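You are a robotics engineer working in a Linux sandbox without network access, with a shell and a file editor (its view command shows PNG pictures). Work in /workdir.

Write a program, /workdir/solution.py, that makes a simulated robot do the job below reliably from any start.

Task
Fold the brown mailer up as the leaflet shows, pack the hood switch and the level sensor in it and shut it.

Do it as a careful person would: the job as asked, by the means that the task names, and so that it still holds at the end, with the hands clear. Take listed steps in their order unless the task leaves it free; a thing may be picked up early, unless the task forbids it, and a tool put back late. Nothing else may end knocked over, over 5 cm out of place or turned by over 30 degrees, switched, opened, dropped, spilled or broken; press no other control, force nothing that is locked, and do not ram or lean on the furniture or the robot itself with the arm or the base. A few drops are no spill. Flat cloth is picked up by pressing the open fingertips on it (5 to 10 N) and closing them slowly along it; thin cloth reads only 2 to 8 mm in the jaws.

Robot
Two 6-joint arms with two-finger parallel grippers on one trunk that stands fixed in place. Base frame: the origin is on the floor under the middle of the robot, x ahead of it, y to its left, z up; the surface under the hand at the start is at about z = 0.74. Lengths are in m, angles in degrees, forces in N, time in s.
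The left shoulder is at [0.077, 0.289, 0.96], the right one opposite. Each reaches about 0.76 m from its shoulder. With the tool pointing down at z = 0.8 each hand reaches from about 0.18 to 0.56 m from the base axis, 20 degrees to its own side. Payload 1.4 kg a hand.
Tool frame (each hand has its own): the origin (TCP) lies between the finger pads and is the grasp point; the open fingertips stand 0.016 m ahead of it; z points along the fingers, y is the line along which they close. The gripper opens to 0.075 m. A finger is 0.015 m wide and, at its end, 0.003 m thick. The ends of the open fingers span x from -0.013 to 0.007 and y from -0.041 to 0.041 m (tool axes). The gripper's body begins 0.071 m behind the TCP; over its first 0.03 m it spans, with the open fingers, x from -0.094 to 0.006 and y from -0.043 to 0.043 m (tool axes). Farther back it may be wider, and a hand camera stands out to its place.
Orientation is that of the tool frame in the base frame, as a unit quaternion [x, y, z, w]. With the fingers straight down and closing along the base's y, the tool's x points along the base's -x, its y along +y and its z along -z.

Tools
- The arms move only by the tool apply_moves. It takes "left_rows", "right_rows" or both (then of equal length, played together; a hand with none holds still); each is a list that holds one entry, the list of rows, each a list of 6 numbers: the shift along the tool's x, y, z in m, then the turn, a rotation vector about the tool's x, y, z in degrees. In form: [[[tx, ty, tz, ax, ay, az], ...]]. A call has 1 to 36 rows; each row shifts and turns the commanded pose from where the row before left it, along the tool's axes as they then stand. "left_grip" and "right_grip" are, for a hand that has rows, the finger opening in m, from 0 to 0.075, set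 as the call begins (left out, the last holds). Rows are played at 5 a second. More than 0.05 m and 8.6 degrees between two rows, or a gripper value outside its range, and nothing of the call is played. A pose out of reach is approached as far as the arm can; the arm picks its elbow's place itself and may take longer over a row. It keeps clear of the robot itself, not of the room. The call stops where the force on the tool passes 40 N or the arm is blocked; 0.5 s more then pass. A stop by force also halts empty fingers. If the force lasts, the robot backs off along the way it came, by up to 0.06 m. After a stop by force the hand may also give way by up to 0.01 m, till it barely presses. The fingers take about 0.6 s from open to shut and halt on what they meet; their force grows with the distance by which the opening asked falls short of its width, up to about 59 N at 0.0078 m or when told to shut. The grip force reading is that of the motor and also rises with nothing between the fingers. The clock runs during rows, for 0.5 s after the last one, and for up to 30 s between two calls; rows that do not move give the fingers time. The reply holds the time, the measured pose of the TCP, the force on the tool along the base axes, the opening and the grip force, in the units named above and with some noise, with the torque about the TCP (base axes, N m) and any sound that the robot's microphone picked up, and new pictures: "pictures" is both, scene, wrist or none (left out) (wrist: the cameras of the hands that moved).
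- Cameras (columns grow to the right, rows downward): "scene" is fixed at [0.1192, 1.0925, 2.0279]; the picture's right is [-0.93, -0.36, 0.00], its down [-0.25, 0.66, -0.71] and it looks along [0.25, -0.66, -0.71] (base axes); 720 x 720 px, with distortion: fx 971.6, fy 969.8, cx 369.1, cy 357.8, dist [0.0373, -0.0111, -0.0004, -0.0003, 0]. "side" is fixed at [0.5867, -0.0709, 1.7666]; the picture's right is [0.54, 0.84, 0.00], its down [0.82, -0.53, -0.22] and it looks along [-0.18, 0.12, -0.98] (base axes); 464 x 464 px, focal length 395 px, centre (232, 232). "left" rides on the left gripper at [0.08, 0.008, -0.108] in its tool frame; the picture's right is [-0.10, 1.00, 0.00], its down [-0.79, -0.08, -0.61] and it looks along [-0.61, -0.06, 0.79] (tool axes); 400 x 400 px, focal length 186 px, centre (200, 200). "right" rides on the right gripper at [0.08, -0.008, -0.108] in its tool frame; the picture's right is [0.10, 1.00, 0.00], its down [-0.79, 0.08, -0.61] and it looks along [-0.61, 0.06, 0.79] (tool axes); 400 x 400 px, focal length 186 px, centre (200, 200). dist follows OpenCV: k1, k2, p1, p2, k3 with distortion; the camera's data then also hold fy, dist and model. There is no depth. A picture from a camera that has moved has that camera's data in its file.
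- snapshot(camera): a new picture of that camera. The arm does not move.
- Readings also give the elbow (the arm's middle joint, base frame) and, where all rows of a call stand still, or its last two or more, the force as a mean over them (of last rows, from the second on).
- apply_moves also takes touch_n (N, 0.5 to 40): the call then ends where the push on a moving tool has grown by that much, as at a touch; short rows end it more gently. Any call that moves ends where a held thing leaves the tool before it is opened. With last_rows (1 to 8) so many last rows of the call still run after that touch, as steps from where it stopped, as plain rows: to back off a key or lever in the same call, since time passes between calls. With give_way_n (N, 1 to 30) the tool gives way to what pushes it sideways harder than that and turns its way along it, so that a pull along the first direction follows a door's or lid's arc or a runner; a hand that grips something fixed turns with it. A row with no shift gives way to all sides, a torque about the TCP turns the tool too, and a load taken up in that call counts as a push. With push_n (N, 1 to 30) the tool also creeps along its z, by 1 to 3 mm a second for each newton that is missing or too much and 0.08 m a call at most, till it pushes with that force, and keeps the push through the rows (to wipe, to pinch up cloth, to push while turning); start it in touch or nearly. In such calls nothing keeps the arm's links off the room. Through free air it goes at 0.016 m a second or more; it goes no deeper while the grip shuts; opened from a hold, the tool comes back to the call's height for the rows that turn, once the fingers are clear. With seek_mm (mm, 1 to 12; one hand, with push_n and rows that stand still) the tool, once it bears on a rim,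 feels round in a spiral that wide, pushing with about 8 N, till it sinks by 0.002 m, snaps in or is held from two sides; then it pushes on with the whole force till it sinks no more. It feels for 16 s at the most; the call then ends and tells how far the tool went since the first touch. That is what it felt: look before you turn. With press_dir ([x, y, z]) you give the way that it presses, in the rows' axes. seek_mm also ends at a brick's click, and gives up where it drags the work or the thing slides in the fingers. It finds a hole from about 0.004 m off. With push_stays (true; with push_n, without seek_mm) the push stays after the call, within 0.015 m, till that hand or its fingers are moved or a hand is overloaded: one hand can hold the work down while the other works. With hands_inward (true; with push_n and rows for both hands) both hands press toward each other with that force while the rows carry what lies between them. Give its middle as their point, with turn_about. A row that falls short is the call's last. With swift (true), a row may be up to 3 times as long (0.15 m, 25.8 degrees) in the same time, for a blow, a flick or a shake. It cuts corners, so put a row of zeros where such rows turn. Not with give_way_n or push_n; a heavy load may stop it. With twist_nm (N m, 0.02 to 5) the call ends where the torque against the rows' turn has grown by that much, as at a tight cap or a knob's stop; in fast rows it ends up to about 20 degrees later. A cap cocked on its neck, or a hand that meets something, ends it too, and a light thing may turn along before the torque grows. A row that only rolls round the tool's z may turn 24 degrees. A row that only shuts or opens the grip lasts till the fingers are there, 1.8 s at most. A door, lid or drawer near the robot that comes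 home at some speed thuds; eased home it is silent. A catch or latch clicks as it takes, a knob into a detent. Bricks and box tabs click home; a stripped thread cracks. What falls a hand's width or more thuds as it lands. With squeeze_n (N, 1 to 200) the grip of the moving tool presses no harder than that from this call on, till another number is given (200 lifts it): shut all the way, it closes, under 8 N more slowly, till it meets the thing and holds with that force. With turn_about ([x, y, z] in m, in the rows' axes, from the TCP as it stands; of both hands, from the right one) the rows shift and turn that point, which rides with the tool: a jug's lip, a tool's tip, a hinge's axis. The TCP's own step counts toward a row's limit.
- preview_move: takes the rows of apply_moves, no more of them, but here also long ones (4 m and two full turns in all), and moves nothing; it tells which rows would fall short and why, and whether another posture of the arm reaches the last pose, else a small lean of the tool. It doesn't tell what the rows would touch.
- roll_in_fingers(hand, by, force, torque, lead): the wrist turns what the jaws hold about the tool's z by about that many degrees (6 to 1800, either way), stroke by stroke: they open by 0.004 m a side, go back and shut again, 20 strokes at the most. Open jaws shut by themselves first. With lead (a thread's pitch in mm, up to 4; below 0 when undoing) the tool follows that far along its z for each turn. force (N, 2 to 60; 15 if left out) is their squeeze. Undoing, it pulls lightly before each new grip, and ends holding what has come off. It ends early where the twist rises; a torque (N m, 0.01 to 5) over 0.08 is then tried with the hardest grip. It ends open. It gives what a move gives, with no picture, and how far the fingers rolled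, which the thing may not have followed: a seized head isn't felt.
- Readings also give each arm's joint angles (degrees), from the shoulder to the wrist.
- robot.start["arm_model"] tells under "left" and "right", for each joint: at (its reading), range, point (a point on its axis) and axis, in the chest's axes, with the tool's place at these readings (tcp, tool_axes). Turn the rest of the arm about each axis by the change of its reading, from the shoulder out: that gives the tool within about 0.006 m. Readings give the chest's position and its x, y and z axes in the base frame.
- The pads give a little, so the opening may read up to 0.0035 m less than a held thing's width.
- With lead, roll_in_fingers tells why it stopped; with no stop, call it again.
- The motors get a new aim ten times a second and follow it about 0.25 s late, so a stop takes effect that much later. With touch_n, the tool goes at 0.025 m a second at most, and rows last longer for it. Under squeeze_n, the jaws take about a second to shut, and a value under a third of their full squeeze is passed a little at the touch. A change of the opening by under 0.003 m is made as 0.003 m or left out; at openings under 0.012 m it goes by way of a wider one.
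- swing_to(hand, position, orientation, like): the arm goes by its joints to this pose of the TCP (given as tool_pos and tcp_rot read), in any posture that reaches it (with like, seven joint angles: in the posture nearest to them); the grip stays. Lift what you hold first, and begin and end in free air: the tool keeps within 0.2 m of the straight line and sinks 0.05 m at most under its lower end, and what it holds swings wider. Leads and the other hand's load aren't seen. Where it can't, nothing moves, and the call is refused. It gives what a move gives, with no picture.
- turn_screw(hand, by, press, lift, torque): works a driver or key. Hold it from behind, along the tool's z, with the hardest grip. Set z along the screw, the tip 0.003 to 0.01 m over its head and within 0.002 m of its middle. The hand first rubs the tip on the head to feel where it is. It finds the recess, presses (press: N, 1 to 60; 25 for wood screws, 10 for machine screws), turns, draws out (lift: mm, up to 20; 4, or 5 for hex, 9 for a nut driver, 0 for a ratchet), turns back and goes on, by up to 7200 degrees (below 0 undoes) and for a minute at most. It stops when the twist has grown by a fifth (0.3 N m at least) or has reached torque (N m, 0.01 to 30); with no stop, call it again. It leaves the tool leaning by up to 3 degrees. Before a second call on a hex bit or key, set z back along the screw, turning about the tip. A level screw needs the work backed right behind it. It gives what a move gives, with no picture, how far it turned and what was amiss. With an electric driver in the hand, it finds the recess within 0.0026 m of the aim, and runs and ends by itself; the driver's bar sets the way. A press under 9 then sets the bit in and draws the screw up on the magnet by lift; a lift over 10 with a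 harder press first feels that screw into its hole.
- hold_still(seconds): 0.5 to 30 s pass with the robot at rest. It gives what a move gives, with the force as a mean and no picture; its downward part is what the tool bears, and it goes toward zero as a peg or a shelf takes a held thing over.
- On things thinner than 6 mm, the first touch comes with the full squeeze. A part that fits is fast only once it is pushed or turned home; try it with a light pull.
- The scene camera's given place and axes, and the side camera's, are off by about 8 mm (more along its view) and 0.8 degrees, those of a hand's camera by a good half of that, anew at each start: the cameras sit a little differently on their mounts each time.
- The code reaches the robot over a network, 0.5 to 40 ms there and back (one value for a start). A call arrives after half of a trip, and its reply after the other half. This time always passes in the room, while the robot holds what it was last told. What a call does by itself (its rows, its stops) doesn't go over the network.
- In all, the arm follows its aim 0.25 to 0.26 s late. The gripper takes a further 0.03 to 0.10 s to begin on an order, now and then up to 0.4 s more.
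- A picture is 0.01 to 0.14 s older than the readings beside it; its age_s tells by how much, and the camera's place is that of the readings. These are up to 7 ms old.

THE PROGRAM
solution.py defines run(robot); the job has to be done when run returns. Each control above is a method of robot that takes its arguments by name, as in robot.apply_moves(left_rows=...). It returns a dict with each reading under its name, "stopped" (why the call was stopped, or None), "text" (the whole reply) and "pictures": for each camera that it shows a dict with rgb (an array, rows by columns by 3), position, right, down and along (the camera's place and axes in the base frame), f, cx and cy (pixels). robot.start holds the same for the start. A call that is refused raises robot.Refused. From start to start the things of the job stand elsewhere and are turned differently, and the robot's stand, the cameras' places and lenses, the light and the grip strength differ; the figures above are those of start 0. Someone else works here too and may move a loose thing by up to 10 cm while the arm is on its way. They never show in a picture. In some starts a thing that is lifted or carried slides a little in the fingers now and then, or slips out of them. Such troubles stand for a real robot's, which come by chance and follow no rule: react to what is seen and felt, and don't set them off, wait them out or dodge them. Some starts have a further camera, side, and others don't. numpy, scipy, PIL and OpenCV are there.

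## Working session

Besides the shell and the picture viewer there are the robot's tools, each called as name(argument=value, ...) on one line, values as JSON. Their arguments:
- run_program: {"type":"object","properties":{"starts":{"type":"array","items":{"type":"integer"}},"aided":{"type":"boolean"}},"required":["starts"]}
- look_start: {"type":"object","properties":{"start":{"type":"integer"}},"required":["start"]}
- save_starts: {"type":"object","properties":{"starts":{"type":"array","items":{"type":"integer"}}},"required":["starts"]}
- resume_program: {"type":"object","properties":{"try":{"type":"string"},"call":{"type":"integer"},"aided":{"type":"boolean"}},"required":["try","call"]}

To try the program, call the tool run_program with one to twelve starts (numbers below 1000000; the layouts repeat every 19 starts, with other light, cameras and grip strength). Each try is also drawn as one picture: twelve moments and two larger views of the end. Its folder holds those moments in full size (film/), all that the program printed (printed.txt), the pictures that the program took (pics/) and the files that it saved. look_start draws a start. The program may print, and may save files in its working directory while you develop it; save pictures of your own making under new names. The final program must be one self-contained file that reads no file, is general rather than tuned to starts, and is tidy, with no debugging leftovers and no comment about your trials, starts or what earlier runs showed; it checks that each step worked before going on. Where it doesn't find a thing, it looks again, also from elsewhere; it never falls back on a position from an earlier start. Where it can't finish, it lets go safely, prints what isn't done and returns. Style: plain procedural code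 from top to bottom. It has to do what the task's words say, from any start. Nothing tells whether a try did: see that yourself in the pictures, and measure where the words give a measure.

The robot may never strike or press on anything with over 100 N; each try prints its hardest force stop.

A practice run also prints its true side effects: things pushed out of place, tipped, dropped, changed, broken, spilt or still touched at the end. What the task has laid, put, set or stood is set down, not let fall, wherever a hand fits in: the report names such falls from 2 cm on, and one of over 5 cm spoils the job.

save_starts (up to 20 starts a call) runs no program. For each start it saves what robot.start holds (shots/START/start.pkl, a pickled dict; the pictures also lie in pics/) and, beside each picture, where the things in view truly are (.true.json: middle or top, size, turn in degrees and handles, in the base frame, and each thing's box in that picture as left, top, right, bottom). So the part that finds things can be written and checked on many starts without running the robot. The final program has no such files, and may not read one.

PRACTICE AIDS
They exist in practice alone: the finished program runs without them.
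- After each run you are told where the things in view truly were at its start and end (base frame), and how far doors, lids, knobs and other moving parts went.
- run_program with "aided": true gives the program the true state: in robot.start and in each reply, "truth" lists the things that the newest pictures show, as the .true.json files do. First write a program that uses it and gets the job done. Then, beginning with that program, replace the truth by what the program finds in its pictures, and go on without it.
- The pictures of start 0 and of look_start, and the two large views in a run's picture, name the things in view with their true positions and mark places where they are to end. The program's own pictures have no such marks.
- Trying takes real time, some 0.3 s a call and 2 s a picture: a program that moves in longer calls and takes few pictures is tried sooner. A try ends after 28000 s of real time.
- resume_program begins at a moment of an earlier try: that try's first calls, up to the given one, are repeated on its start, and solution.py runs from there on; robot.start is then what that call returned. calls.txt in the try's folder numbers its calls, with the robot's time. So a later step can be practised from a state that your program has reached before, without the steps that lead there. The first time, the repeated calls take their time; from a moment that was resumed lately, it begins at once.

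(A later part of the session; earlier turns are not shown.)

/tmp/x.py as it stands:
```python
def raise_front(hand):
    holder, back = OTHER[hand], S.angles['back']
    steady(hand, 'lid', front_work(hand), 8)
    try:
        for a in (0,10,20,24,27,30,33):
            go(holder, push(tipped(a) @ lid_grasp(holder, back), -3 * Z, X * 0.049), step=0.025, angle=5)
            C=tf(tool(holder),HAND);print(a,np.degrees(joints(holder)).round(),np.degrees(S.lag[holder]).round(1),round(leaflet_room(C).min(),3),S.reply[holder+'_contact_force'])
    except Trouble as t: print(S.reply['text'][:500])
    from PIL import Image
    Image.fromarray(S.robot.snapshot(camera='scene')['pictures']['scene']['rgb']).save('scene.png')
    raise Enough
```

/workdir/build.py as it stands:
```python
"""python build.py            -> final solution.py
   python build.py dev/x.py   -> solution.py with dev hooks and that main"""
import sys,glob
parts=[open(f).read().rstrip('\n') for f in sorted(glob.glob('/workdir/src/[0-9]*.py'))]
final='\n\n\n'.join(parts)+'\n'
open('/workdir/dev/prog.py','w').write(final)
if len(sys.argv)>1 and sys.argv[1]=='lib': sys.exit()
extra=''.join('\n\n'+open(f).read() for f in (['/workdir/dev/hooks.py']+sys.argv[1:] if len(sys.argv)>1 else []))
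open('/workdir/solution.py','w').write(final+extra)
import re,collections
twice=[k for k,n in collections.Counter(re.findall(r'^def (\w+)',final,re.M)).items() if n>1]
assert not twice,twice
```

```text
truly, parts that move: brown mailer right inner wall turns from 90 (shut) to 0 (open) degrees: -0 at the start, -0 to 105.9 on the way, 85.3 at the end; brown mailer right wall top turns from 90 (shut) to 0 (open) degrees: -0 at the start, -0 to 99 on the way, 94 at the end; brown mailer right outer wall turns from 90 (shut) to 0 (open) degrees: -0 at the start, -0 to 90.5 on the way, 89.5 at the end; brown mailer right back ear turns from 90 (shut) to 0 (open) degrees: 0 at the start, -27.1 to 172 on the way, 89.7 at the end; brown mailer right front ear turns from 90 (shut) to 0 (open) degrees: -0 at the start, -29.6 to 151.2 on the way, 89.4 at the end; brown mailer right lid wing turns from 90 (shut) to 0 (open) degrees: 0 at the start, -34.4 to 167.4 on the way, 95.2 at the end; brown mailer back wall turns from 90 (shut) to 0 (open) degrees: -0 at the start, -0 to 147.3 on the way, 91.2 at the end; brown mailer front wall turns from 90 (shut) to 0 (open) degrees: 0 at the start, 0 to 92.9 on the way, 89.2 at the end
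trying again, since the hinge "right wing" stands at only 76 degrees
The mailer is folded, packed and shut.

start 91: the program ran to its end; ended at 848 s after 531 calls; force stops 0; side effects: none; picture: runs/122_start91/film.png
truly, at the start (base frame, m): brown mailer middle [0.297, -0.065, 0.741], turned -112.0 degrees; hood switch middle [0.437, 0.271, 0.748], turned -98.0 degrees; brown mailer inside top [0.301, -0.067, 0.743], turned -112.0 degrees; level sensor middle [0.29, -0.327, 0.748], turned -116.0 degrees; brown mailer left front ear middle [0.268, 0.061, 0.741], turned to -0.0 degrees (shut 90.0, open 0.0); brown mailer left outer wall middle [0.341, 0.042, 0.741], turned to -0.0 degrees (shut 90.0, open 0.0); brown mailer left wall top middle [0.353, 0.071, 0.741], turned to -0.0 degrees (shut 90.0, open 0.0); brown mailer right outer wall middle [0.253, -0.172, 0.741], turned to -0.0 degrees (shut 90.0, open 0.0); brown mailer right wall top middle [0.241, -0.201, 0.741], turned to -0.0 degrees (shut 90.0, open 0.0); brown mailer left inner wall middle [0.365, 0.098, 0.741], turned to -0.0 degrees (shut 90.0, open 0.0); brown mailer right back ear middle [0.326, -0.192, 0.741], turned to 0.0 degrees (shut 90.0, open 0.0); brown mailer front wall middle [0.227, -0.036, 0.741], turned to 0.0 degrees (shut 90.0, open 0.0); brown mailer right inner wall middle [0.23, -0.229, 0.741], turned to -0.0 degrees (shut 90.0, open 0.0); brown mailer right front ear middle [0.187, -0.135, 0.741], turned to -0.0 degrees (shut 90.0, open 0.0); brown mailer left back ear middle [0.407, 0.004, 0.741], turned to 0.0 degrees (shut 90.0, open 0.0); brown mailer right lid wing middle [0.4, -0.213, 0.741], turned to 0.0 degrees (shut 90.0, open 0.0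)
truly, at the end (base frame, m): brown mailer middle [0.394, 0.025, 0.741], turned -103.0 degrees; hood switch middle [0.406, 0.06, 0.751], turned -14.0 degrees; brown mailer inside top [0.398, 0.024, 0.743], turned -103.0 degrees; level sensor middle [0.383, -0.002, 0.751], turned -39.0 degrees; brown mailer right wall top middle [0.375, -0.058, 0.797], turned to 87.5 degrees (shut 90.0, open 0.0); brown mailer left wall top middle [0.413, 0.108, 0.796], turned to 93.7 degrees (shut 90.0, open 0.0); brown mailer right outer wall middle [0.374, -0.061, 0.769], turned to 89.5 degrees (shut 90.0, open 0.0); brown mailer right front ear middle [0.347, -0.051, 0.768], turned to 89.4 degrees (shut 90.0, open 0.0); brown mailer right lid wing middle [0.378, -0.05, 0.774], turned to 90.0 degrees (shut 90.0, open 0.0); brown mailer left outer wall middle [0.414, 0.111, 0.769], turned to 89.5 degrees (shut 90.0, open 0.0); brown mailer right inner wall middle [0.376, -0.054, 0.77], turned to 91.8 degrees (shut 90.0, open 0.0); brown mailer left front ear middle [0.386, 0.114, 0.768], turned to 89.4 degrees (shut 90.0, open 0.0); brown mailer left lid wing middle [0.412, 0.1, 0.775], turned to 90.7 degrees (shut 90.0, open 0.0); brown mailer left inner wall middle [0.412, 0.104, 0.769], turned to 85.5 degrees (shut 90.0, open 0.0); brown mailer right back ear middle [0.401, -0.064, 0.767], turned to 89.4 degrees (shut 90.0, open 0.0); brown mailer left back ear middle [0.44, 0.102, 0.767], turned to 89.9 degrees (shut 90.0, open 0.0)
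truly, parts that move: brown mailer left front ear turns from 90 (shut) to 0 (open) degrees: -0 at the start, -29 to 150.9 on the way, 89.4 at the end; brown mailer left outer wall turns from 90 (shut) to 0 (open) degrees: -0 at the start, -0 to 90.5 on the way, 89.5 at the end; brown mailer left wall top turns from 90 (shut) to 0 (open) degrees: -0 at the start, -0 to 99.1 on the way, 93.7 at the end; brown mailer right outer wall turns from 90 (shut) to 0 (open) degrees: -0 at the start, -0 to 90.5 on the way, 89.5 at the end; brown mailer right wall top turns from 90 (shut) to 0 (open) degrees: -0 at the start, -0 to 97.8 on the way, 87.5 at the end; brown mailer left inner wall turns from 90 (shut) to 0 (open) degrees: -0 at the start, -0 to 105.8 on the way, 85.5 at the end; brown mailer right back ear turns from 90 (shut) to 0 (open) degrees: 0 at the start, -26.9 to 171.8 on the way, 89.4 at the end; brown mailer front wall turns from 90 (shut) to 0 (open) degrees: 0 at the start, 0 to 92.9 on the way, 89.2 at the end
The mailer is folded, packed and shut.

start 94: the program ran to its end; ended at 836 s after 526 calls; force stops 0; side effects: none; picture: runs/122_start94/film.png
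truly, at the start (base frame, m): brown mailer middle [0.273, -0.097, 0.741], turned -49.0 degrees; hood switch middle [0.312, 0.273, 0.748], turned -56.0 degrees; brown mailer inside top [0.276, -0.095, 0.743], turned -49.0 degrees; level sensor middle [0.406, -0.36, 0.748], turned -89.0 degrees; brown mailer left back ear middle [0.261, 0.032, 0.741], turned to 0.0 degrees (shut 90.0, open 0.0); brown mailer left lid wing middle [0.325, 0.075, 0.741], turned to 0.0 degrees (shut 90.0, open 0.0); brown mailer left outer wall middle [0.197, -0.009, 0.741], turned to -0.0 degrees (shut 90.0, open 0.0); brown mailer left wall top middle [0.177, 0.014, 0.741], turned to -0.0 degrees (shut 90.0, open 0.0); brown mailer back wall middle [0.331, -0.047, 0.741], turned to -0.0 degrees (shut 90.0, open 0.0); brown mailer left inner wall middle [0.158, 0.037, 0.741], turned to -0.0 degrees (shut 90.0, open 0.0); brown mailer lid middle [0.388, 0.002, 0.741], turned to -0.0 degrees (shut 90.0, open 0.0); brown mailer right front ear middle [0.286, -0.227, 0.741], turned to -0.0 degrees (shut 90.0, open 0.0); brown mailer right wall top middle [0.369, -0.208, 0.741], turned to -0.0 degrees (shut 90.0, open 0.0); brown mailer right outer wall middle [0.349, -0.185, 0.741], turned to -0.0 degrees (shut 90.0, open 0.0); brown mailer right inner wall middle [0.389, -0.231, 0.741], turned to -0.0 degrees (shut 90.0, open 0.0); brown mailer tuck flap middle [0.442, 0.048, 0.741], turned to -0.0 degrees (shut 90.0, open 0.0)
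truly, at the end (base frame, m): brown mailer middle [0.398, 0.035, 0.741], turned -102.0 degrees; hood switch middle [0.411, 0.072, 0.751], turned -11.0 degrees; brown mailer left wall top middle [0.416, 0.119, 0.796], turned to 93.7 degrees (shut 90.0, open 0.0); brown mailer right wall top middle [0.38, -0.048, 0.797], turned to 87.1 degrees (shut 90.0, open 0.0); brown mailer left outer wall middle [0.416, 0.122, 0.769], turned to 89.5 degrees (shut 90.0, open 0.0); brown mailer right outer wall middle [0.379, -0.051, 0.769], turned to 89.5 degrees (shut 90.0, open 0.0); brown mailer left lid wing middle [0.415, 0.11, 0.774], turned to 89.9 degrees (shut 90.0, open 0.0); brown mailer right front ear middle [0.352, -0.042, 0.768], turned to 89.4 degrees (shut 90.0, open 0.0); brown mailer left inner wall middle [0.415, 0.115, 0.769], turned to 85.5 degrees (shut 90.0, open 0.0); brown mailer right lid wing middle [0.383, -0.04, 0.774], turned to 89.7 degrees (shut 90.0, open 0.0); brown mailer right inner wall middle [0.381, -0.044, 0.77], turned to 92.2 degrees (shut 90.0, open 0.0); brown mailer left back ear middle [0.442, 0.113, 0.767], turned to 89.5 degrees (shut 90.0, open 0.0); brown mailer right back ear middle [0.407, -0.054, 0.767], turned to 89.4 degrees (shut 90.0, open 0.0); brown mailer lid middle [0.398, 0.035, 0.794], turned to 91.5 degrees (shut 90.0, open 0.0); brown mailer front wall middle [0.35, 0.046, 0.769], turned to 89.2 degrees (shut 90.0, open 0.0); brown mailer tuck flap middle [0.352, 0.045, 0.768], turned to 88.1 degrees (shut 90.0, open 0.0)
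truly, parts that move: brown mailer left back ear turns from 90 (shut) to 0 (open) degrees: 0 at the start, -29.9 to 172 on the way, 89.5 at the end; brown mailer left lid wing turns from 90 (shut) to 0 (open) degrees: 0 at the start, -34.1 to 162.9 on the way, 89.9 at the end; brown mailer left outer wall turns from 90 (shut) to 0 (open) degrees: -0 at the start, -0 to 90.5 on the way, 89.5 at the end; brown mailer left wall top turns from 90 (shut) to 0 (open) degrees: -0 at the start, -0 to 99.2 on the way, 93.7 at the end; brown mailer back wall turns from 90 (shut) to 0 (open) degrees: -0 at the start, -0 to 148 on the way, 91.2 at the end; brown mailer left inner wall turns from 90 (shut) to 0 (open) degrees: -0 at the start, -0 to 109.5 on the way, 85.5 at the end; brown mailer lid turns from 90 (shut) to 0 (open) degrees: -0 at the start, -4.6 to 91.5 on the way, 91.5 at the end; brown mailer right front ear turns from 90 (shut) to 0 (open) degrees: -0 at the start, -26.9 to 164.7 on the way, 89.4 at the end
The mailer is folded, packed and shut.

start 99: the program ran to its end; ended at 923 s after 571 calls; force stops 0; side effects: none; picture: runs/122_start99/film.png
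truly, at the start (base frame, m): brown mailer middle [0.389, -0.049, 0.741], turned -107.0 degrees; hood switch middle [0.437, 0.308, 0.748], turned -85.0 degrees; brown mailer inside top [0.393, -0.05, 0.743], turned -107.0 degrees; level sensor middle [0.439, -0.324, 0.748], turned -68.0 degrees; brown mailer right front ear middle [0.287, -0.129, 0.741], turned to -0.0 degrees (shut 90.0, open 0.0); brown mailer right outer wall middle [0.356, -0.16, 0.741], turned to -0.0 degrees (shut 90.0, open 0.0); brown mailer right wall top middle [0.347, -0.19, 0.741], turned to -0.0 degrees (shut 90.0, open 0.0); brown mailer right inner wall middle [0.339, -0.219, 0.741], turned to -0.0 degrees (shut 90.0, open 0.0); brown mailer front wall middle [0.316, -0.027, 0.741], turned to 0.0 degrees (shut 90.0, open 0.0); brown mailer right back ear middle [0.431, -0.172, 0.741], turned to 0.0 degrees (shut 90.0, open 0.0); brown mailer left front ear middle [0.348, 0.074, 0.741], turned to -0.0 degrees (shut 90.0, open 0.0); brown mailer back wall middle [0.463, -0.071, 0.741], turned to -0.0 degrees (shut 90.0, open 0.0); brown mailer left wall top middle [0.431, 0.091, 0.741], turned to -0.0 degrees (shut 90.0, open 0.0); brown mailer left outer wall middle [0.423, 0.062, 0.741], turned to -0.0 degrees (shut 90.0, open 0.0); brown mailer left inner wall middle [0.44, 0.12, 0.741], turned to -0.0 degrees (shut 90.0, open 0.0); brown mailer right lid wing middle [0.507, -0.185, 0.741], turned to 0.0 degrees (shut 90.0, open 0.0)
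truly, at the end (base frame, m): brown mailer middle [0.402, 0.031, 0.741], turned -104.0 degrees; brown mailer inside top [0.406, 0.03, 0.743], turned -104.0 degrees; level sensor middle [0.386, 0.0, 0.751], turned -42.0 degrees; brown mailer left wall top middle [0.423, 0.113, 0.796], turned to 93.5 degrees (shut 90.0, open 0.0); brown mailer right wall top middle [0.382, -0.052, 0.797], turned to 89.1 degrees (shut 90.0, open 0.0); brown mailer left outer wall middle [0.424, 0.117, 0.769], turned to 89.5 degrees (shut 90.0, open 0.0); brown mailer right outer wall middle [0.381, -0.055, 0.769], turned to 89.5 degrees (shut 90.0, open 0.0); brown mailer left lid wing middle [0.422, 0.105, 0.774], turned to 89.5 degrees (shut 90.0, open 0.0); brown mailer left front ear middle [0.396, 0.12, 0.768], turned to 89.4 degrees (shut 90.0, open 0.0); brown mailer right front ear middle [0.354, -0.045, 0.768], turned to 89.4 degrees (shut 90.0, open 0.0); brown mailer right lid wing middle [0.385, -0.043, 0.774], turned to 93.1 degrees (shut 90.0, open 0.0); brown mailer right inner wall middle [0.383, -0.048, 0.77], turned to 90.1 degrees (shut 90.0, open 0.0); brown mailer left inner wall middle [0.422, 0.11, 0.769], turned to 85.8 degrees (shut 90.0, open 0.0); brown mailer left back ear middle [0.45, 0.107, 0.767], turned to 89.9 degrees (shut 90.0, open 0.0); brown mailer lid middle [0.403, 0.031, 0.794], turned to 91.5 degrees (shut 90.0, open 0.0); brown mailer front wall middle [0.355, 0.043, 0.769], turned to 89.2 degrees (shut 90.0, open 0.0)
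truly, parts that move: brown mailer right front ear turns from 90 (shut) to 0 (open) degrees: -0 at the start, -27 to 158.5 on the way, 89.4 at the end; brown mailer right outer wall turns from 90 (shut) to 0 (open) degrees: -0 at the start, -0 to 90.5 on the way, 89.5 at the end; brown mailer right wall top turns from 90 (shut) to 0 (open) degrees: -0 at the start, -0 to 98.6 on the way, 89.1 at the end; brown mailer right inner wall turns from 90 (shut) to 0 (open) degrees: -0 at the start, -0 to 106 on the way, 90.1 at the end; brown mailer front wall turns from 90 (shut) to 0 (open) degrees: 0 at the start, 0 to 92.9 on the way, 89.2 at the end; brown mailer right back ear turns from 90 (shut) to 0 (open) degrees: 0 at the start, -23.6 to 172 on the way, 89.4 at the end; brown mailer left front ear turns from 90 (shut) to 0 (open) degrees: -0 at the start, -29.6 to 153.3 on the way, 89.4 at the end; brown mailer back wall turns from 90 (shut) to 0 (open) degrees: -0 at the start, -0 to 145.3 on the way, 91.2 at the end
trying again, since the hinge "left back ear" stands at only 3 degrees
trying again, since the hinge "right wing" stands at only 84 degrees
The mailer is folded, packed and shut.

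start 100: the program ran to its end; ended at 784 s after 497 calls; force stops 0; side effects: none; picture: runs/122_start100/film.png
truly, at the start (base frame, m): brown mailer middle [0.377, 0.068, 0.741], turned -86.0 degrees; hood switch middle [0.514, 0.283, 0.748], turned -94.0 degrees; brown mailer inside top [0.381, 0.068, 0.743], turned -86.0 degrees; level sensor middle [0.358, -0.316, 0.748], turned -127.0 degrees; brown mailer right front ear middle [0.31, -0.043, 0.741], turned to -0.0 degrees (shut 90.0, open 0.0); brown mailer right inner wall middle [0.389, -0.109, 0.741], turned to -0.0 degrees (shut 90.0, open 0.0); brown mailer right wall top middle [0.387, -0.079, 0.741], turned to -0.0 degrees (shut 90.0, open 0.0); brown mailer right outer wall middle [0.385, -0.048, 0.741], turned to -0.0 degrees (shut 90.0, open 0.0); brown mailer front wall middle [0.301, 0.063, 0.741], turned to 0.0 degrees (shut 90.0, open 0.0); brown mailer right back ear middle [0.459, -0.033, 0.741], turned to 0.0 degrees (shut 90.0, open 0.0); brown mailer left inner wall middle [0.366, 0.244, 0.741], turned to -0.0 degrees (shut 90.0, open 0.0); brown mailer back wall middle [0.454, 0.073, 0.741], turned to -0.0 degrees (shut 90.0, open 0.0); brown mailer left front ear middle [0.295, 0.169, 0.741], turned to -0.0 degrees (shut 90.0, open 0.0); brown mailer left wall top middle [0.368, 0.214, 0.741], turned to -0.0 degrees (shut 90.0, open 0.0); brown mailer right lid wing middle [0.535, -0.019, 0.741], turned to 0.0 degrees (shut 90.0, open 0.0); brown mailer left outer wall middle [0.37, 0.184, 0.741], turned to -0.0 degrees (shut 90.0, open 0.0)
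truly, at the end (base frame, m): brown mailer middle [0.4, -0.019, 0.741], turned -73.0 degrees; hood switch middle [0.389, 0.017, 0.751], turned 17.0 degrees; brown mailer inside top [0.404, -0.018, 0.743], turned -73.0 degrees; level sensor middle [0.399, -0.051, 0.751], turned -10.0 degrees; brown mailer left wall top middle [0.374, 0.062, 0.797], turned to 90.5 degrees (shut 90.0, open 0.0); brown mailer right wall top middle [0.425, -0.1, 0.796], turned to 94.0 degrees (shut 90.0, open 0.0); brown mailer left outer wall middle [0.373, 0.066, 0.769], turned to 89.5 degrees (shut 90.0, open 0.0); brown mailer right outer wall middle [0.426, -0.103, 0.769], turned to 89.5 degrees (shut 90.0, open 0.0); brown mailer left front ear middle [0.347, 0.054, 0.768], turned to 89.4 degrees (shut 90.0, open 0.0); brown mailer left inner wall middle [0.375, 0.059, 0.77], turned to 88.8 degrees (shut 90.0, open 0.0); brown mailer right lid wing middle [0.424, -0.092, 0.774], turned to 88.8 degrees (shut 90.0, open 0.0); brown mailer right inner wall middle [0.424, -0.097, 0.769], turned to 85.3 degrees (shut 90.0, open 0.0); brown mailer left back ear middle [0.4, 0.071, 0.767], turned to 89.4 degrees (shut 90.0, open 0.0); brown mailer right back ear middle [0.451, -0.092, 0.767], turned to 89.6 degrees (shut 90.0, open 0.0); brown mailer lid middle [0.4, -0.019, 0.794], turned to 91.5 degrees (shut 90.0, open 0.0); brown mailer front wall middle [0.353, -0.034, 0.769], turned to 89.2 degrees (shut 90.0, open 0.0)
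truly, parts that move: brown mailer right front ear turns from 90 (shut) to 0 (open) degrees: -0 at the start, -28.7 to 145.9 on the way, 89.4 at the end; brown mailer right inner wall turns from 90 (shut) to 0 (open) degrees: -0 at the start, -0 to 107 on the way, 85.3 at the end; brown mailer right wall top turns from 90 (shut) to 0 (open) degrees: -0 at the start, -0 to 98.8 on the way, 94 at the end; brown mailer right outer wall turns from 90 (shut) to 0 (open) degrees: -0 at the start, -0 to 90.5 on the way, 89.5 at the end; brown mailer front wall turns from 90 (shut) to 0 (open) degrees: 0 at the start, 0 to 92.9 on the way, 89.2 at the end; brown mailer right back ear turns from 90 (shut) to 0 (open) degrees: 0 at the start, -22.5 to 172 on the way, 89.6 at the end; brown mailer left inner wall turns from 90 (shut) to 0 (open) degrees: -0 at the start, -0 to 107.7 on the way, 88.8 at the end; brown mailer back wall turns from 90 (shut) to 0 (open) degrees: -0 at the start, -0 to 145.4 on the way, 91.2 at the end
The mailer is folded, packed and shut.

start 104: the program ran to its end; ended at 803 s after 512 calls; force stops 0; side effects: none; picture: runs/122_start104/film.png
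truly, at the start (base frame, m): brown mailer middle [0.463, -0.087, 0.741], turned -104.0 degrees; hood switch middle [0.57, 0.149, 0.748], turned -113.0 degrees; brown mailer inside top [0.467, -0.088, 0.743], turned -104.0 degrees; level sensor middle [0.437, -0.504, 0.748], turned -78.0 degrees; brown mailer right inner wall middle [0.421, -0.259, 0.741], turned to -0.0 degrees (shut 90.0, open 0.0); brown mailer right wall top middle [0.428, -0.23, 0.741], turned to -0.0 degrees (shut 90.0, open 0.0); brown mailer right front ear middle [0.365, -0.172, 0.741], turned to -0.0 degrees (shut 90.0, open 0.0); brown mailer right outer wall middle [0.436, -0.2, 0.741], turned to -0.0 degrees (shut 90.0, open 0.0); brown mailer right back ear middle [0.511, -0.208, 0.741], turned to 0.0 degrees (shut 90.0, open 0.0); brown mailer front wall middle [0.389, -0.069, 0.741], turned to 0.0 degrees (shut 90.0, open 0.0); brown mailer right lid wing middle [0.588, -0.216, 0.741], turned to 0.0 degrees (shut 90.0, open 0.0); brown mailer back wall middle [0.537, -0.105, 0.741], turned to -0.0 degrees (shut 90.0, open 0.0); brown mailer lid middle [0.61, -0.122, 0.741], turned to -0.0 degrees (shut 90.0, open 0.0); brown mailer left front ear middle [0.415, 0.034, 0.741], turned to -0.0 degrees (shut 90.0, open 0.0); brown mailer left outer wall middle [0.49, 0.026, 0.741], turned to -0.0 degrees (shut 90.0, open 0.0); brown mailer left back ear middle [0.56, -0.001, 0.741], turned to 0.0 degrees (shut 90.0, open 0.0)
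truly, at the end (base frame, m): brown mailer middle [0.397, 0.029, 0.741], turned -102.0 degrees; hood switch middle [0.407, 0.067, 0.751], turned -12.0 degrees; brown mailer inside top [0.401, 0.028, 0.743], turned -102.0 degrees; level sensor middle [0.389, 0.006, 0.751], turned -41.0 degrees; brown mailer right wall top middle [0.379, -0.054, 0.797], turned to 90.1 degrees (shut 90.0, open 0.0); brown mailer left wall top middle [0.414, 0.113, 0.796], turned to 93.7 degrees (shut 90.0, open 0.0); brown mailer right outer wall middle [0.379, -0.057, 0.769], turned to 89.5 degrees (shut 90.0, open 0.0); brown mailer right front ear middle [0.352, -0.048, 0.768], turned to 89.4 degrees (shut 90.0, open 0.0); brown mailer right lid wing middle [0.382, -0.046, 0.774], turned to 90.7 degrees (shut 90.0, open 0.0); brown mailer right inner wall middle [0.38, -0.05, 0.77], turned to 89.2 degrees (shut 90.0, open 0.0); brown mailer left outer wall middle [0.415, 0.116, 0.769], turned to 89.5 degrees (shut 90.0, open 0.0); brown mailer left front ear middle [0.387, 0.118, 0.768], turned to 89.4 degrees (shut 90.0, open 0.0); brown mailer left lid wing middle [0.414, 0.104, 0.774], turned to 89.9 degrees (shut 90.0, open 0.0); brown mailer left inner wall middle [0.414, 0.109, 0.769], turned to 85.5 degrees (shut 90.0, open 0.0); brown mailer right back ear middle [0.406, -0.06, 0.767], turned to 89.4 degrees (shut 90.0, open 0.0); brown mailer left back ear middle [0.441, 0.107, 0.767], turned to 89.4 degrees (shut 90.0, open 0.0)
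truly, parts that move: brown mailer right inner wall turns from 90 (shut) to 0 (open) degrees: -0 at the start, -0.2 to 111.4 on the way, 89.2 at the end; brown mailer right wall top turns from 90 (shut) to 0 (open) degrees: -0 at the start, -0 to 98.3 on the way, 90.1 at the end; brown mailer right front ear turns from 90 (shut) to 0 (open) degrees: -0 at the start, -27.3 to 162.3 on the way, 89.4 at the end; brown mailer right outer wall turns from 90 (shut) to 0 (open) degrees: -0 at the start, -0 to 90.5 on the way, 89.5 at the end; brown mailer right back ear turns from 90 (shut) to 0 (open) degrees: 0 at the start, -27.2 to 172 on the way, 89.4 at the end; brown mailer front wall turns from 90 (shut) to 0 (open) degrees: 0 at the start, 0 to 92.9 on the way, 89.3 at the end; brown mailer right lid wing turns from 90 (shut) to 0 (open) degrees: 0 at the start, -1.3 to 163.3 on the way, 90.7 at the end; brown mailer back wall turns from 90 (shut) to 0 (open) degrees: -0 at the start, -0 to 146.9 on the way, 91.2 at the end
The mailer is folded, packed and shut.

start 107: the program ran to its end; ended at 815 s after 519 calls; force stops 0; side effects: none; picture: runs/122_start107/film.png
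truly, at the start (base frame, m): brown mailer middle [0.28, 0.053, 0.741], turned -72.0 degrees; hood switch middle [0.344, 0.392, 0.748], turned -66.0 degrees; brown mailer inside top [0.284, 0.054, 0.743], turned -72.0 degrees; level sensor middle [0.397, -0.223, 0.748], turned -98.0 degrees; brown mailer right wall top middle [0.326, -0.087, 0.741], turned to -0.0 degrees (shut 90.0, open 0.0); brown mailer right outer wall middle [0.317, -0.057, 0.741], turned to -0.0 degrees (shut 90.0, open 0.0); brown mailer left back ear middle [0.319, 0.177, 0.741], turned to 0.0 degrees (shut 90.0, open 0.0); brown mailer right inner wall middle [0.335, -0.115, 0.741], turned to -0.0 degrees (shut 90.0, open 0.0); brown mailer left lid wing middle [0.394, 0.192, 0.741], turned to 0.0 degrees (shut 90.0, open 0.0); brown mailer right back ear middle [0.385, -0.025, 0.741], turned to 0.0 degrees (shut 90.0, open 0.0); brown mailer right front ear middle [0.242, -0.071, 0.741], turned to -0.0 degrees (shut 90.0, open 0.0); brown mailer left wall top middle [0.235, 0.193, 0.741], turned to -0.0 degrees (shut 90.0, open 0.0); brown mailer left outer wall middle [0.244, 0.163, 0.741], turned to -0.0 degrees (shut 90.0, open 0.0); brown mailer left inner wall middle [0.225, 0.221, 0.741], turned to -0.0 degrees (shut 90.0, open 0.0); brown mailer back wall middle [0.353, 0.077, 0.741], turned to -0.0 degrees (shut 90.0, open 0.0); brown mailer lid middle [0.424, 0.1, 0.741], turned to -0.0 degrees (shut 90.0, open 0.0)
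truly, at the end (base frame, m): brown mailer middle [0.398, -0.04, 0.741], turned -79.0 degrees; hood switch middle [0.384, -0.007, 0.751], turned -166.0 degrees; brown mailer inside top [0.402, -0.039, 0.743], turned -79.0 degrees; brown mailer right wall top middle [0.415, -0.124, 0.796], turned to 93.8 degrees (shut 90.0, open 0.0); brown mailer left wall top middle [0.382, 0.044, 0.797], turned to 89.5 degrees (shut 90.0, open 0.0); brown mailer right outer wall middle [0.415, -0.127, 0.769], turned to 89.5 degrees (shut 90.0, open 0.0); brown mailer right front ear middle [0.387, -0.129, 0.768], turned to 89.4 degrees (shut 90.0, open 0.0); brown mailer right lid wing middle [0.414, -0.116, 0.774], turned to 89.4 degrees (shut 90.0, open 0.0); brown mailer left outer wall middle [0.382, 0.047, 0.769], turned to 89.5 degrees (shut 90.0, open 0.0); brown mailer right inner wall middle [0.414, -0.12, 0.769], turned to 85.4 degrees (shut 90.0, open 0.0); brown mailer left lid wing middle [0.385, 0.036, 0.774], turned to 88.9 degrees (shut 90.0, open 0.0); brown mailer left front ear middle [0.355, 0.038, 0.768], turned to 89.4 degrees (shut 90.0, open 0.0); brown mailer left inner wall middle [0.383, 0.04, 0.77], turned to 89.7 degrees (shut 90.0, open 0.0); brown mailer right back ear middle [0.441, -0.118, 0.767], turned to 89.5 degrees (shut 90.0, open 0.0); brown mailer left back ear middle [0.409, 0.049, 0.767], turned to 89.4 degrees (shut 90.0, open 0.0); brown mailer lid middle [0.399, -0.04, 0.794], turned to 91.5 degrees (shut 90.0, open 0.0)
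truly, parts that move: brown mailer right wall top turns from 90 (shut) to 0 (open) degrees: -0 at the start, -0 to 98.9 on the way, 93.8 at the end; brown mailer right outer wall turns from 90 (shut) to 0 (open) degrees: -0 at the start, -0 to 90.5 on the way, 89.5 at the end; brown mailer left back ear turns from 90 (shut) to 0 (open) degrees: 0 at the start, -30.3 to 171.5 on the way, 89.4 at the end; brown mailer right inner wall turns from 90 (shut) to 0 (open) degrees: -0 at the start, -0 to 106 on the way, 85.4 at the end; brown mailer left lid wing turns from 90 (shut) to 0 (open) degrees: 0 at the start, -1.4 to 164.5 on the way, 88.9 at the end; brown mailer right back ear turns from 90 (shut) to 0 (open) degrees: 0 at the start, -26.7 to 172 on the way, 89.5 at the end; brown mailer right front ear turns from 90 (shut) to 0 (open) degrees: -0 at the start, -29.3 to 150.2 on the way, 89.4 at the end; brown mailer left wall top turns from 90 (shut) to 0 (open) degrees: -0 at the start, -0 to 98.2 on the way, 89.5 at the end
The mailer is folded, packed and shut.

start 112: the program ran to its end; ended at 833 s after 521 calls; force stops 0; side effects: none; picture: runs/122_start112/film.png
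truly, at the start (base frame, m): brown mailer middle [0.246, 0.059, 0.741], turned -80.0 degrees; hood switch middle [0.269, 0.34, 0.748], turned -92.0 degrees; brown mailer inside top [0.25, 0.059, 0.743], turned -80.0 degrees; level sensor middle [0.395, -0.221, 0.748], turned -101.0 degrees; brown mailer left back ear middle [0.302, 0.176, 0.741], turned to 0.0 degrees (shut 90.0, open 0.0); brown mailer left lid wing middle [0.379, 0.18, 0.741], turned to 0.0 degrees (shut 90.0, open 0.0); brown mailer right outer wall middle [0.266, -0.056, 0.741], turned to -0.0 degrees (shut 90.0, open 0.0); brown mailer right wall top middle [0.271, -0.086, 0.741], turned to -0.0 degrees (shut 90.0, open 0.0); brown mailer left wall top middle [0.221, 0.203, 0.741], turned to -0.0 degrees (shut 90.0, open 0.0); brown mailer left outer wall middle [0.226, 0.173, 0.741], turned to -0.0 degrees (shut 90.0, open 0.0); brown mailer left inner wall middle [0.216, 0.233, 0.741], turned to -0.0 degrees (shut 90.0, open 0.0); brown mailer right back ear middle [0.338, -0.033, 0.741], turned to 0.0 degrees (shut 90.0, open 0.0); brown mailer right inner wall middle [0.277, -0.116, 0.741], turned to -0.0 degrees (shut 90.0, open 0.0); brown mailer right front ear middle [0.19, -0.059, 0.741], turned to -0.0 degrees (shut 90.0, open 0.0); brown mailer lid middle [0.395, 0.085, 0.741], turned to -0.0 degrees (shut 90.0, open 0.0); brown mailer back wall middle [0.322, 0.072, 0.741], turned to -0.0 degrees (shut 90.0, open 0.0)
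truly, at the end (base frame, m): brown mailer middle [0.407, -0.064, 0.741], turned -93.0 degrees; hood switch middle [0.402, -0.03, 0.751], turned 179.0 degrees; brown mailer inside top [0.411, -0.064, 0.743], turned -93.0 degrees; level sensor middle [0.392, -0.096, 0.751], turned -38.0 degrees; brown mailer right wall top middle [0.403, -0.149, 0.797], turned to 85.3 degrees (shut 90.0, open 0.0); brown mailer left wall top middle [0.412, 0.021, 0.796], turned to 94.0 degrees (shut 90.0, open 0.0); brown mailer right outer wall middle [0.403, -0.152, 0.769], turned to 89.5 degrees (shut 90.0, open 0.0); brown mailer right front ear middle [0.375, -0.147, 0.768], turned to 89.4 degrees (shut 90.0, open 0.0); brown mailer right lid wing middle [0.404, -0.141, 0.774], turned to 90.9 degrees (shut 90.0, open 0.0); brown mailer left outer wall middle [0.412, 0.024, 0.769], turned to 89.5 degrees (shut 90.0, open 0.0); brown mailer right inner wall middle [0.403, -0.145, 0.77], turned to 93.9 degrees (shut 90.0, open 0.0); brown mailer left front ear middle [0.383, 0.023, 0.768], turned to 89.4 degrees (shut 90.0, open 0.0); brown mailer left lid wing middle [0.412, 0.013, 0.774], turned to 90.7 degrees (shut 90.0, open 0.0); brown mailer left inner wall middle [0.411, 0.017, 0.769], turned to 85.2 degrees (shut 90.0, open 0.0); brown mailer right back ear middle [0.43, -0.15, 0.767], turned to 89.4 degrees (shut 90.0, open 0.0); brown mailer left back ear middle [0.439, 0.019, 0.767], turned to 89.9 degrees (shut 90.0, open 0.0)
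truly, parts that move: brown mailer left back ear turns from 90 (shut) to 0 (open) degrees: 0 at the start, -27.2 to 171.8 on the way, 89.9 at the end; brown mailer left lid wing turns from 90 (shut) to 0 (open) degrees: 0 at the start, -28.9 to 163 on the way, 90.7 at the end; brown mailer right outer wall turns from 90 (shut) to 0 (open) degrees: -0 at the start, -0 to 90.5 on the way, 89.5 at the end; brown mailer right wall top turns from 90 (shut) to 0 (open) degrees: -0 at the start, -0 to 98.5 on the way, 85.3 at the end; brown mailer left wall top turns from 90 (shut) to 0 (open) degrees: -0 at the start, -0 to 98.9 on the way, 94 at the end; brown mailer left outer wall turns from 90 (shut) to 0 (open) degrees: -0 at the start, -0 to 90.5 on the way, 89.5 at the end; brown mailer left inner wall turns from 90 (shut) to 0 (open) degrees: -0 at the start, -0 to 111.5 on the way, 85.2 at the end; brown mailer right back ear turns from 90 (shut) to 0 (open) degrees: 0 at the start, -29.4 to 172 on the way, 89.4 at the end
The mailer is folded, packed and shut.

start 116: the program ran to its end; ended at 827 s after 517 calls; force stops 0; side effects: none; picture: runs/122_start116/film.png
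truly, at the start (base frame, m): brown mailer middle [0.433, -0.058, 0.741], turned -134.0 degrees; hood switch middle [0.63, 0.282, 0.748], turned -123.0 degrees; brown mailer inside top [0.436, -0.061, 0.743], turned -134.0 degrees; level sensor middle [0.444, -0.333, 0.748], turned -134.0 degrees; brown mailer right inner wall middle [0.31, -0.185, 0.741], turned to -0.0 degrees (shut 90.0, open 0.0); brown mailer right wall top middle [0.331, -0.164, 0.741], turned to -0.0 degrees (shut 90.0, open 0.0); brown mailer right lid wing middle [0.475, -0.233, 0.741], turned to 0.0 degrees (shut 90.0, open 0.0); brown mailer right back ear middle [0.413, -0.187, 0.741], turned to 0.0 degrees (shut 90.0, open 0.0); brown mailer right outer wall middle [0.353, -0.142, 0.741], turned to -0.0 degrees (shut 90.0, open 0.0)
truly, at the end (base frame, m): brown mailer middle [0.394, 0.034, 0.741], turned -104.0 degrees; hood switch middle [0.407, 0.069, 0.751], turned -14.0 degrees; brown mailer inside top [0.398, 0.033, 0.743], turned -104.0 degrees; level sensor middle [0.394, 0.009, 0.751], turned 139.0 degrees; brown mailer left wall top middle [0.414, 0.117, 0.796], turned to 93.2 degrees (shut 90.0, open 0.0); brown mailer right wall top middle [0.374, -0.049, 0.797], turned to 81.7 degrees (shut 90.0, open 0.0); brown mailer left outer wall middle [0.415, 0.12, 0.769], turned to 89.5 degrees (shut 90.0, open 0.0); brown mailer left lid wing middle [0.413, 0.109, 0.775], turned to 88.9 degrees (shut 90.0, open 0.0); brown mailer left front ear middle [0.386, 0.123, 0.768], turned to 89.7 degrees (shut 90.0, open 0.0); brown mailer left inner wall middle [0.413, 0.113, 0.769], turned to 86.0 degrees (shut 90.0, open 0.0); brown mailer right outer wall middle [0.373, -0.052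, 0.769], turned to 89.5 degrees (shut 90.0, open 0.0); brown mailer right front ear middle [0.346, -0.042, 0.768], turned to 89.4 degrees (shut 90.0, open 0.0); brown mailer right lid wing middle [0.377, -0.042, 0.775], turned to 88.9 degrees (shut 90.0, open 0.0); brown mailer right inner wall middle [0.375, -0.045, 0.771], turned to 97.5 degrees (shut 90.0, open 0.0); brown mailer left back ear middle [0.44, 0.11, 0.767], turned to 90.0 degrees (shut 90.0, open 0.0); brown mailer right back ear middle [0.4, -0.055, 0.767], turned to 89.4 degrees (shut 90.0, open 0.0)
truly, parts that move: brown mailer right inner wall turns from 90 (shut) to 0 (open) degrees: -0 at the start, -0 to 111.4 on the way, 97.5 at the end; brown mailer right wall top turns from 90 (shut) to 0 (open) degrees: -0 at the start, -0 to 98.8 on the way, 81.7 at the end; brown mailer right lid wing turns from 90 (shut) to 0 (open) degrees: 0 at the start, -5 to 161.9 on the way, 88.9 at the end; brown mailer right back ear turns from 90 (shut) to 0 (open) degrees: 0 at the start, -29.1 to 172 on the way, 89.4 at the end; brown mailer right outer wall turns from 90 (shut) to 0 (open) degrees: -0 at the start, -0 to 90.7 on the way, 89.5 at the end; brown mailer right front ear turns from 90 (shut) to 0 (open) degrees: -0 at the start, -26.7 to 171.6 on the way, 89.4 at the end; brown mailer front wall turns from 90 (shut) to 0 (open) degrees: 0 at the start, 0 to 92.9 on the way, 89.4 at the end; brown mailer left front ear turns from 90 (shut) to 0 (open) degrees: -0 at the start, -28.2 to 163 on the way, 89.7 at the end
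The mailer is folded, packed and shut.

start 120: the program ran to its end; ended at 767 s after 492 calls; force stops 0; side effects: none; picture: runs/122_start120/film.png
truly, at the start (base frame, m): brown mailer middle [0.443, 0.048, 0.741], turned -52.0 degrees; hood switch middle [0.443, 0.412, 0.748], turned -104.0 degrees; brown mailer inside top [0.446, 0.05, 0.743], turned -52.0 degrees; level sensor middle [0.597, -0.2, 0.748], turned -77.0 degrees; brown mailer left inner wall middle [0.334, 0.187, 0.741], turned to -0.0 degrees (shut 90.0, open 0.0); brown mailer left wall top middle [0.352, 0.163, 0.741], turned to -0.0 degrees (shut 90.0, open 0.0); brown mailer left front ear middle [0.319, 0.085, 0.741], turned to -0.0 degrees (shut 90.0, open 0.0); brown mailer left outer wall middle [0.372, 0.139, 0.741], turned to -0.0 degrees (shut 90.0, open 0.0); brown mailer left back ear middle [0.437, 0.178, 0.741], turned to 0.0 degrees (shut 90.0, open 0.0); brown mailer front wall middle [0.383, 0.001, 0.741], turned to 0.0 degrees (shut 90.0, open 0.0); brown mailer back wall middle [0.504, 0.095, 0.741], turned to -0.0 degrees (shut 90.0, open 0.0); brown mailer left lid wing middle [0.503, 0.218, 0.741], turned to 0.0 degrees (shut 90.0, open 0.0); brown mailer lid middle [0.562, 0.142, 0.741], turned to -0.0 degrees (shut 90.0, open 0.0); brown mailer right front ear middle [0.45, -0.082, 0.741], turned to -0.0 degrees (shut 90.0, open 0.0); brown mailer right outer wall middle [0.515, -0.043, 0.741], turned to -0.0 degrees (shut 90.0, open 0.0); brown mailer right back ear middle [0.568, 0.011, 0.741], turned to 0.0 degrees (shut 90.0, open 0.0)
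truly, at the end (base frame, m): brown mailer middle [0.395, -0.018, 0.741], turned -76.0 degrees; brown mailer inside top [0.399, -0.017, 0.743], turned -76.0 degrees; level sensor middle [0.394, -0.048, 0.751], turned -12.0 degrees; brown mailer right wall top middle [0.416, -0.1, 0.796], turned to 93.8 degrees (shut 90.0, open 0.0); brown mailer left wall top middle [0.375, 0.065, 0.797], turned to 80.0 degrees (shut 90.0, open 0.0); brown mailer right outer wall middle [0.417, -0.104, 0.769], turned to 89.5 degrees (shut 90.0, open 0.0); brown mailer left outer wall middle [0.374, 0.068, 0.769], turned to 89.6 degrees (shut 90.0, open 0.0); brown mailer right front ear middle [0.389, -0.107, 0.768], turned to 89.4 degrees (shut 90.0, open 0.0); brown mailer right lid wing middle [0.415, -0.092, 0.774], turned to 91.3 degrees (shut 90.0, open 0.0); brown mailer left front ear middle [0.347, 0.058, 0.768], turned to 89.5 degrees (shut 90.0, open 0.0); brown mailer left lid wing middle [0.378, 0.057, 0.774], turned to 90.3 degrees (shut 90.0, open 0.0); brown mailer left inner wall middle [0.375, 0.061, 0.771], turned to 99.1 degrees (shut 90.0, open 0.0); brown mailer right inner wall middle [0.415, -0.097, 0.769], turned to 85.4 degrees (shut 90.0, open 0.0); brown mailer right back ear middle [0.442, -0.094, 0.767], turned to 89.6 degrees (shut 90.0, open 0.0); brown mailer left back ear middle [0.401, 0.072, 0.767], turned to 89.4 degrees (shut 90.0, open 0.0); brown mailer lid middle [0.396, -0.018, 0.794], turned to 91.5 degrees (shut 90.0, open 0.0)
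truly, parts that move: brown mailer left inner wall turns from 90 (shut) to 0 (open) degrees: -0 at the start, -0 to 106.6 on the way, 99.1 at the end; brown mailer left wall top turns from 90 (shut) to 0 (open) degrees: -0 at the start, -0 to 98.8 on the way, 80 at the end; brown mailer left front ear turns from 90 (shut) to 0 (open) degrees: -0 at the start, -27.1 to 172 on the way, 89.5 at the end; brown mailer left outer wall turns from 90 (shut) to 0 (open) degrees: -0 at the start, -0 to 90.7 on the way, 89.6 at the end; brown mailer left back ear turns from 90 (shut) to 0 (open) degrees: 0 at the start, -28.3 to 172 on the way, 89.4 at the end; brown mailer front wall turns from 90 (shut) to 0 (open) degrees: 0 at the start, 0 to 92.9 on the way, 89.2 at the end; brown mailer back wall turns from 90 (shut) to 0 (open) degrees: -0 at the start, -0 to 147.1 on the way, 91.2 at the end; brown mailer left lid wing turns from 90 (shut) to 0 (open) degrees: 0 at the start, -1.5 to 168.9 on the way, 90.3 at the end
The mailer is folded, packed and shut.
```

```bash
cd /workdir && python build.py && wc solution.py && head -60 solution.py && ls runs | tail -15
```

```text
 2071 11747 88235 solution.py
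"""Folds the brown mailer, packs the hood switch and the level sensor in it and shuts it.

Lengths are in m and angles in degrees; only joint angles and rotation vectors are in radians.
The mailer's frame lies on the table under the middle of its base, x toward the lid, y to its left.
"""
from types import SimpleNamespace

import cv2
import numpy as np
from scipy.linalg import block_diag
from scipy.spatial.transform import Rotation

X, Y, Z = np.eye(3)
HANDS = ('left', 'right')
SIDE = {'left': 1, 'right': -1}
OTHER = {'left': 'right', 'right': 'left'}
TABLE = 0.74
DOWN = np.diag([-1.0, 1.0, -1.0])
TIP = np.array([0.003, 0, 0.016])
PALM = np.array([0.006, 0, -0.08])

# What is known so far.
# Of the robot: its last reply, and the number of clicks that it has heard.
# Of each arm: its command, load and joints (read, lag, slack), what it holds, and its calibration (errors, offset,
#   stand, and for the camera tips, seat and mount).
# Of the mailer: its frame M, its hinges' angles, which of these are fixed, and its brown in each camera.
# Of the rest: the table, the leaflet, the pose of each part, and where the packed ones lie.
S = SimpleNamespace()


class Trouble(Exception):
    """A step has gone wrong."""


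# ---------------------------------------------------------------- poses

def pose(p=(0, 0, 0), R=np.eye(3)):
    T = np.zeros(np.shape(R)[:-2] + (4, 4))
    T[..., :3, :3], T[..., :3, 3], T[..., 3, 3] = R, p, 1
    return T


def inv(T):
    return pose(-T[:3, :3].T @ T[:3, 3], T[:3, :3].T)


def tf(T, points):
    return np.asarray(points) @ T[:3, :3].T + T[:3, 3]


def unit(v):
    return v / (np.linalg.norm(v, axis=-1, keepdims=True) + 1e-12)


def cs(a):
    return np.array([np.cos(np.radians(a)), np.sin(np.radians(a))])


def turn(axis, a):
    """Rotation about a unit axis; an array of angles gives an array of rotations."""
121_start96
121_start97
121_start98
122_start100
122_start104
122_start107
122_start112
122_start116
122_start120
122_start87
122_start89
122_start90
122_start91
122_start94
122_start99
```

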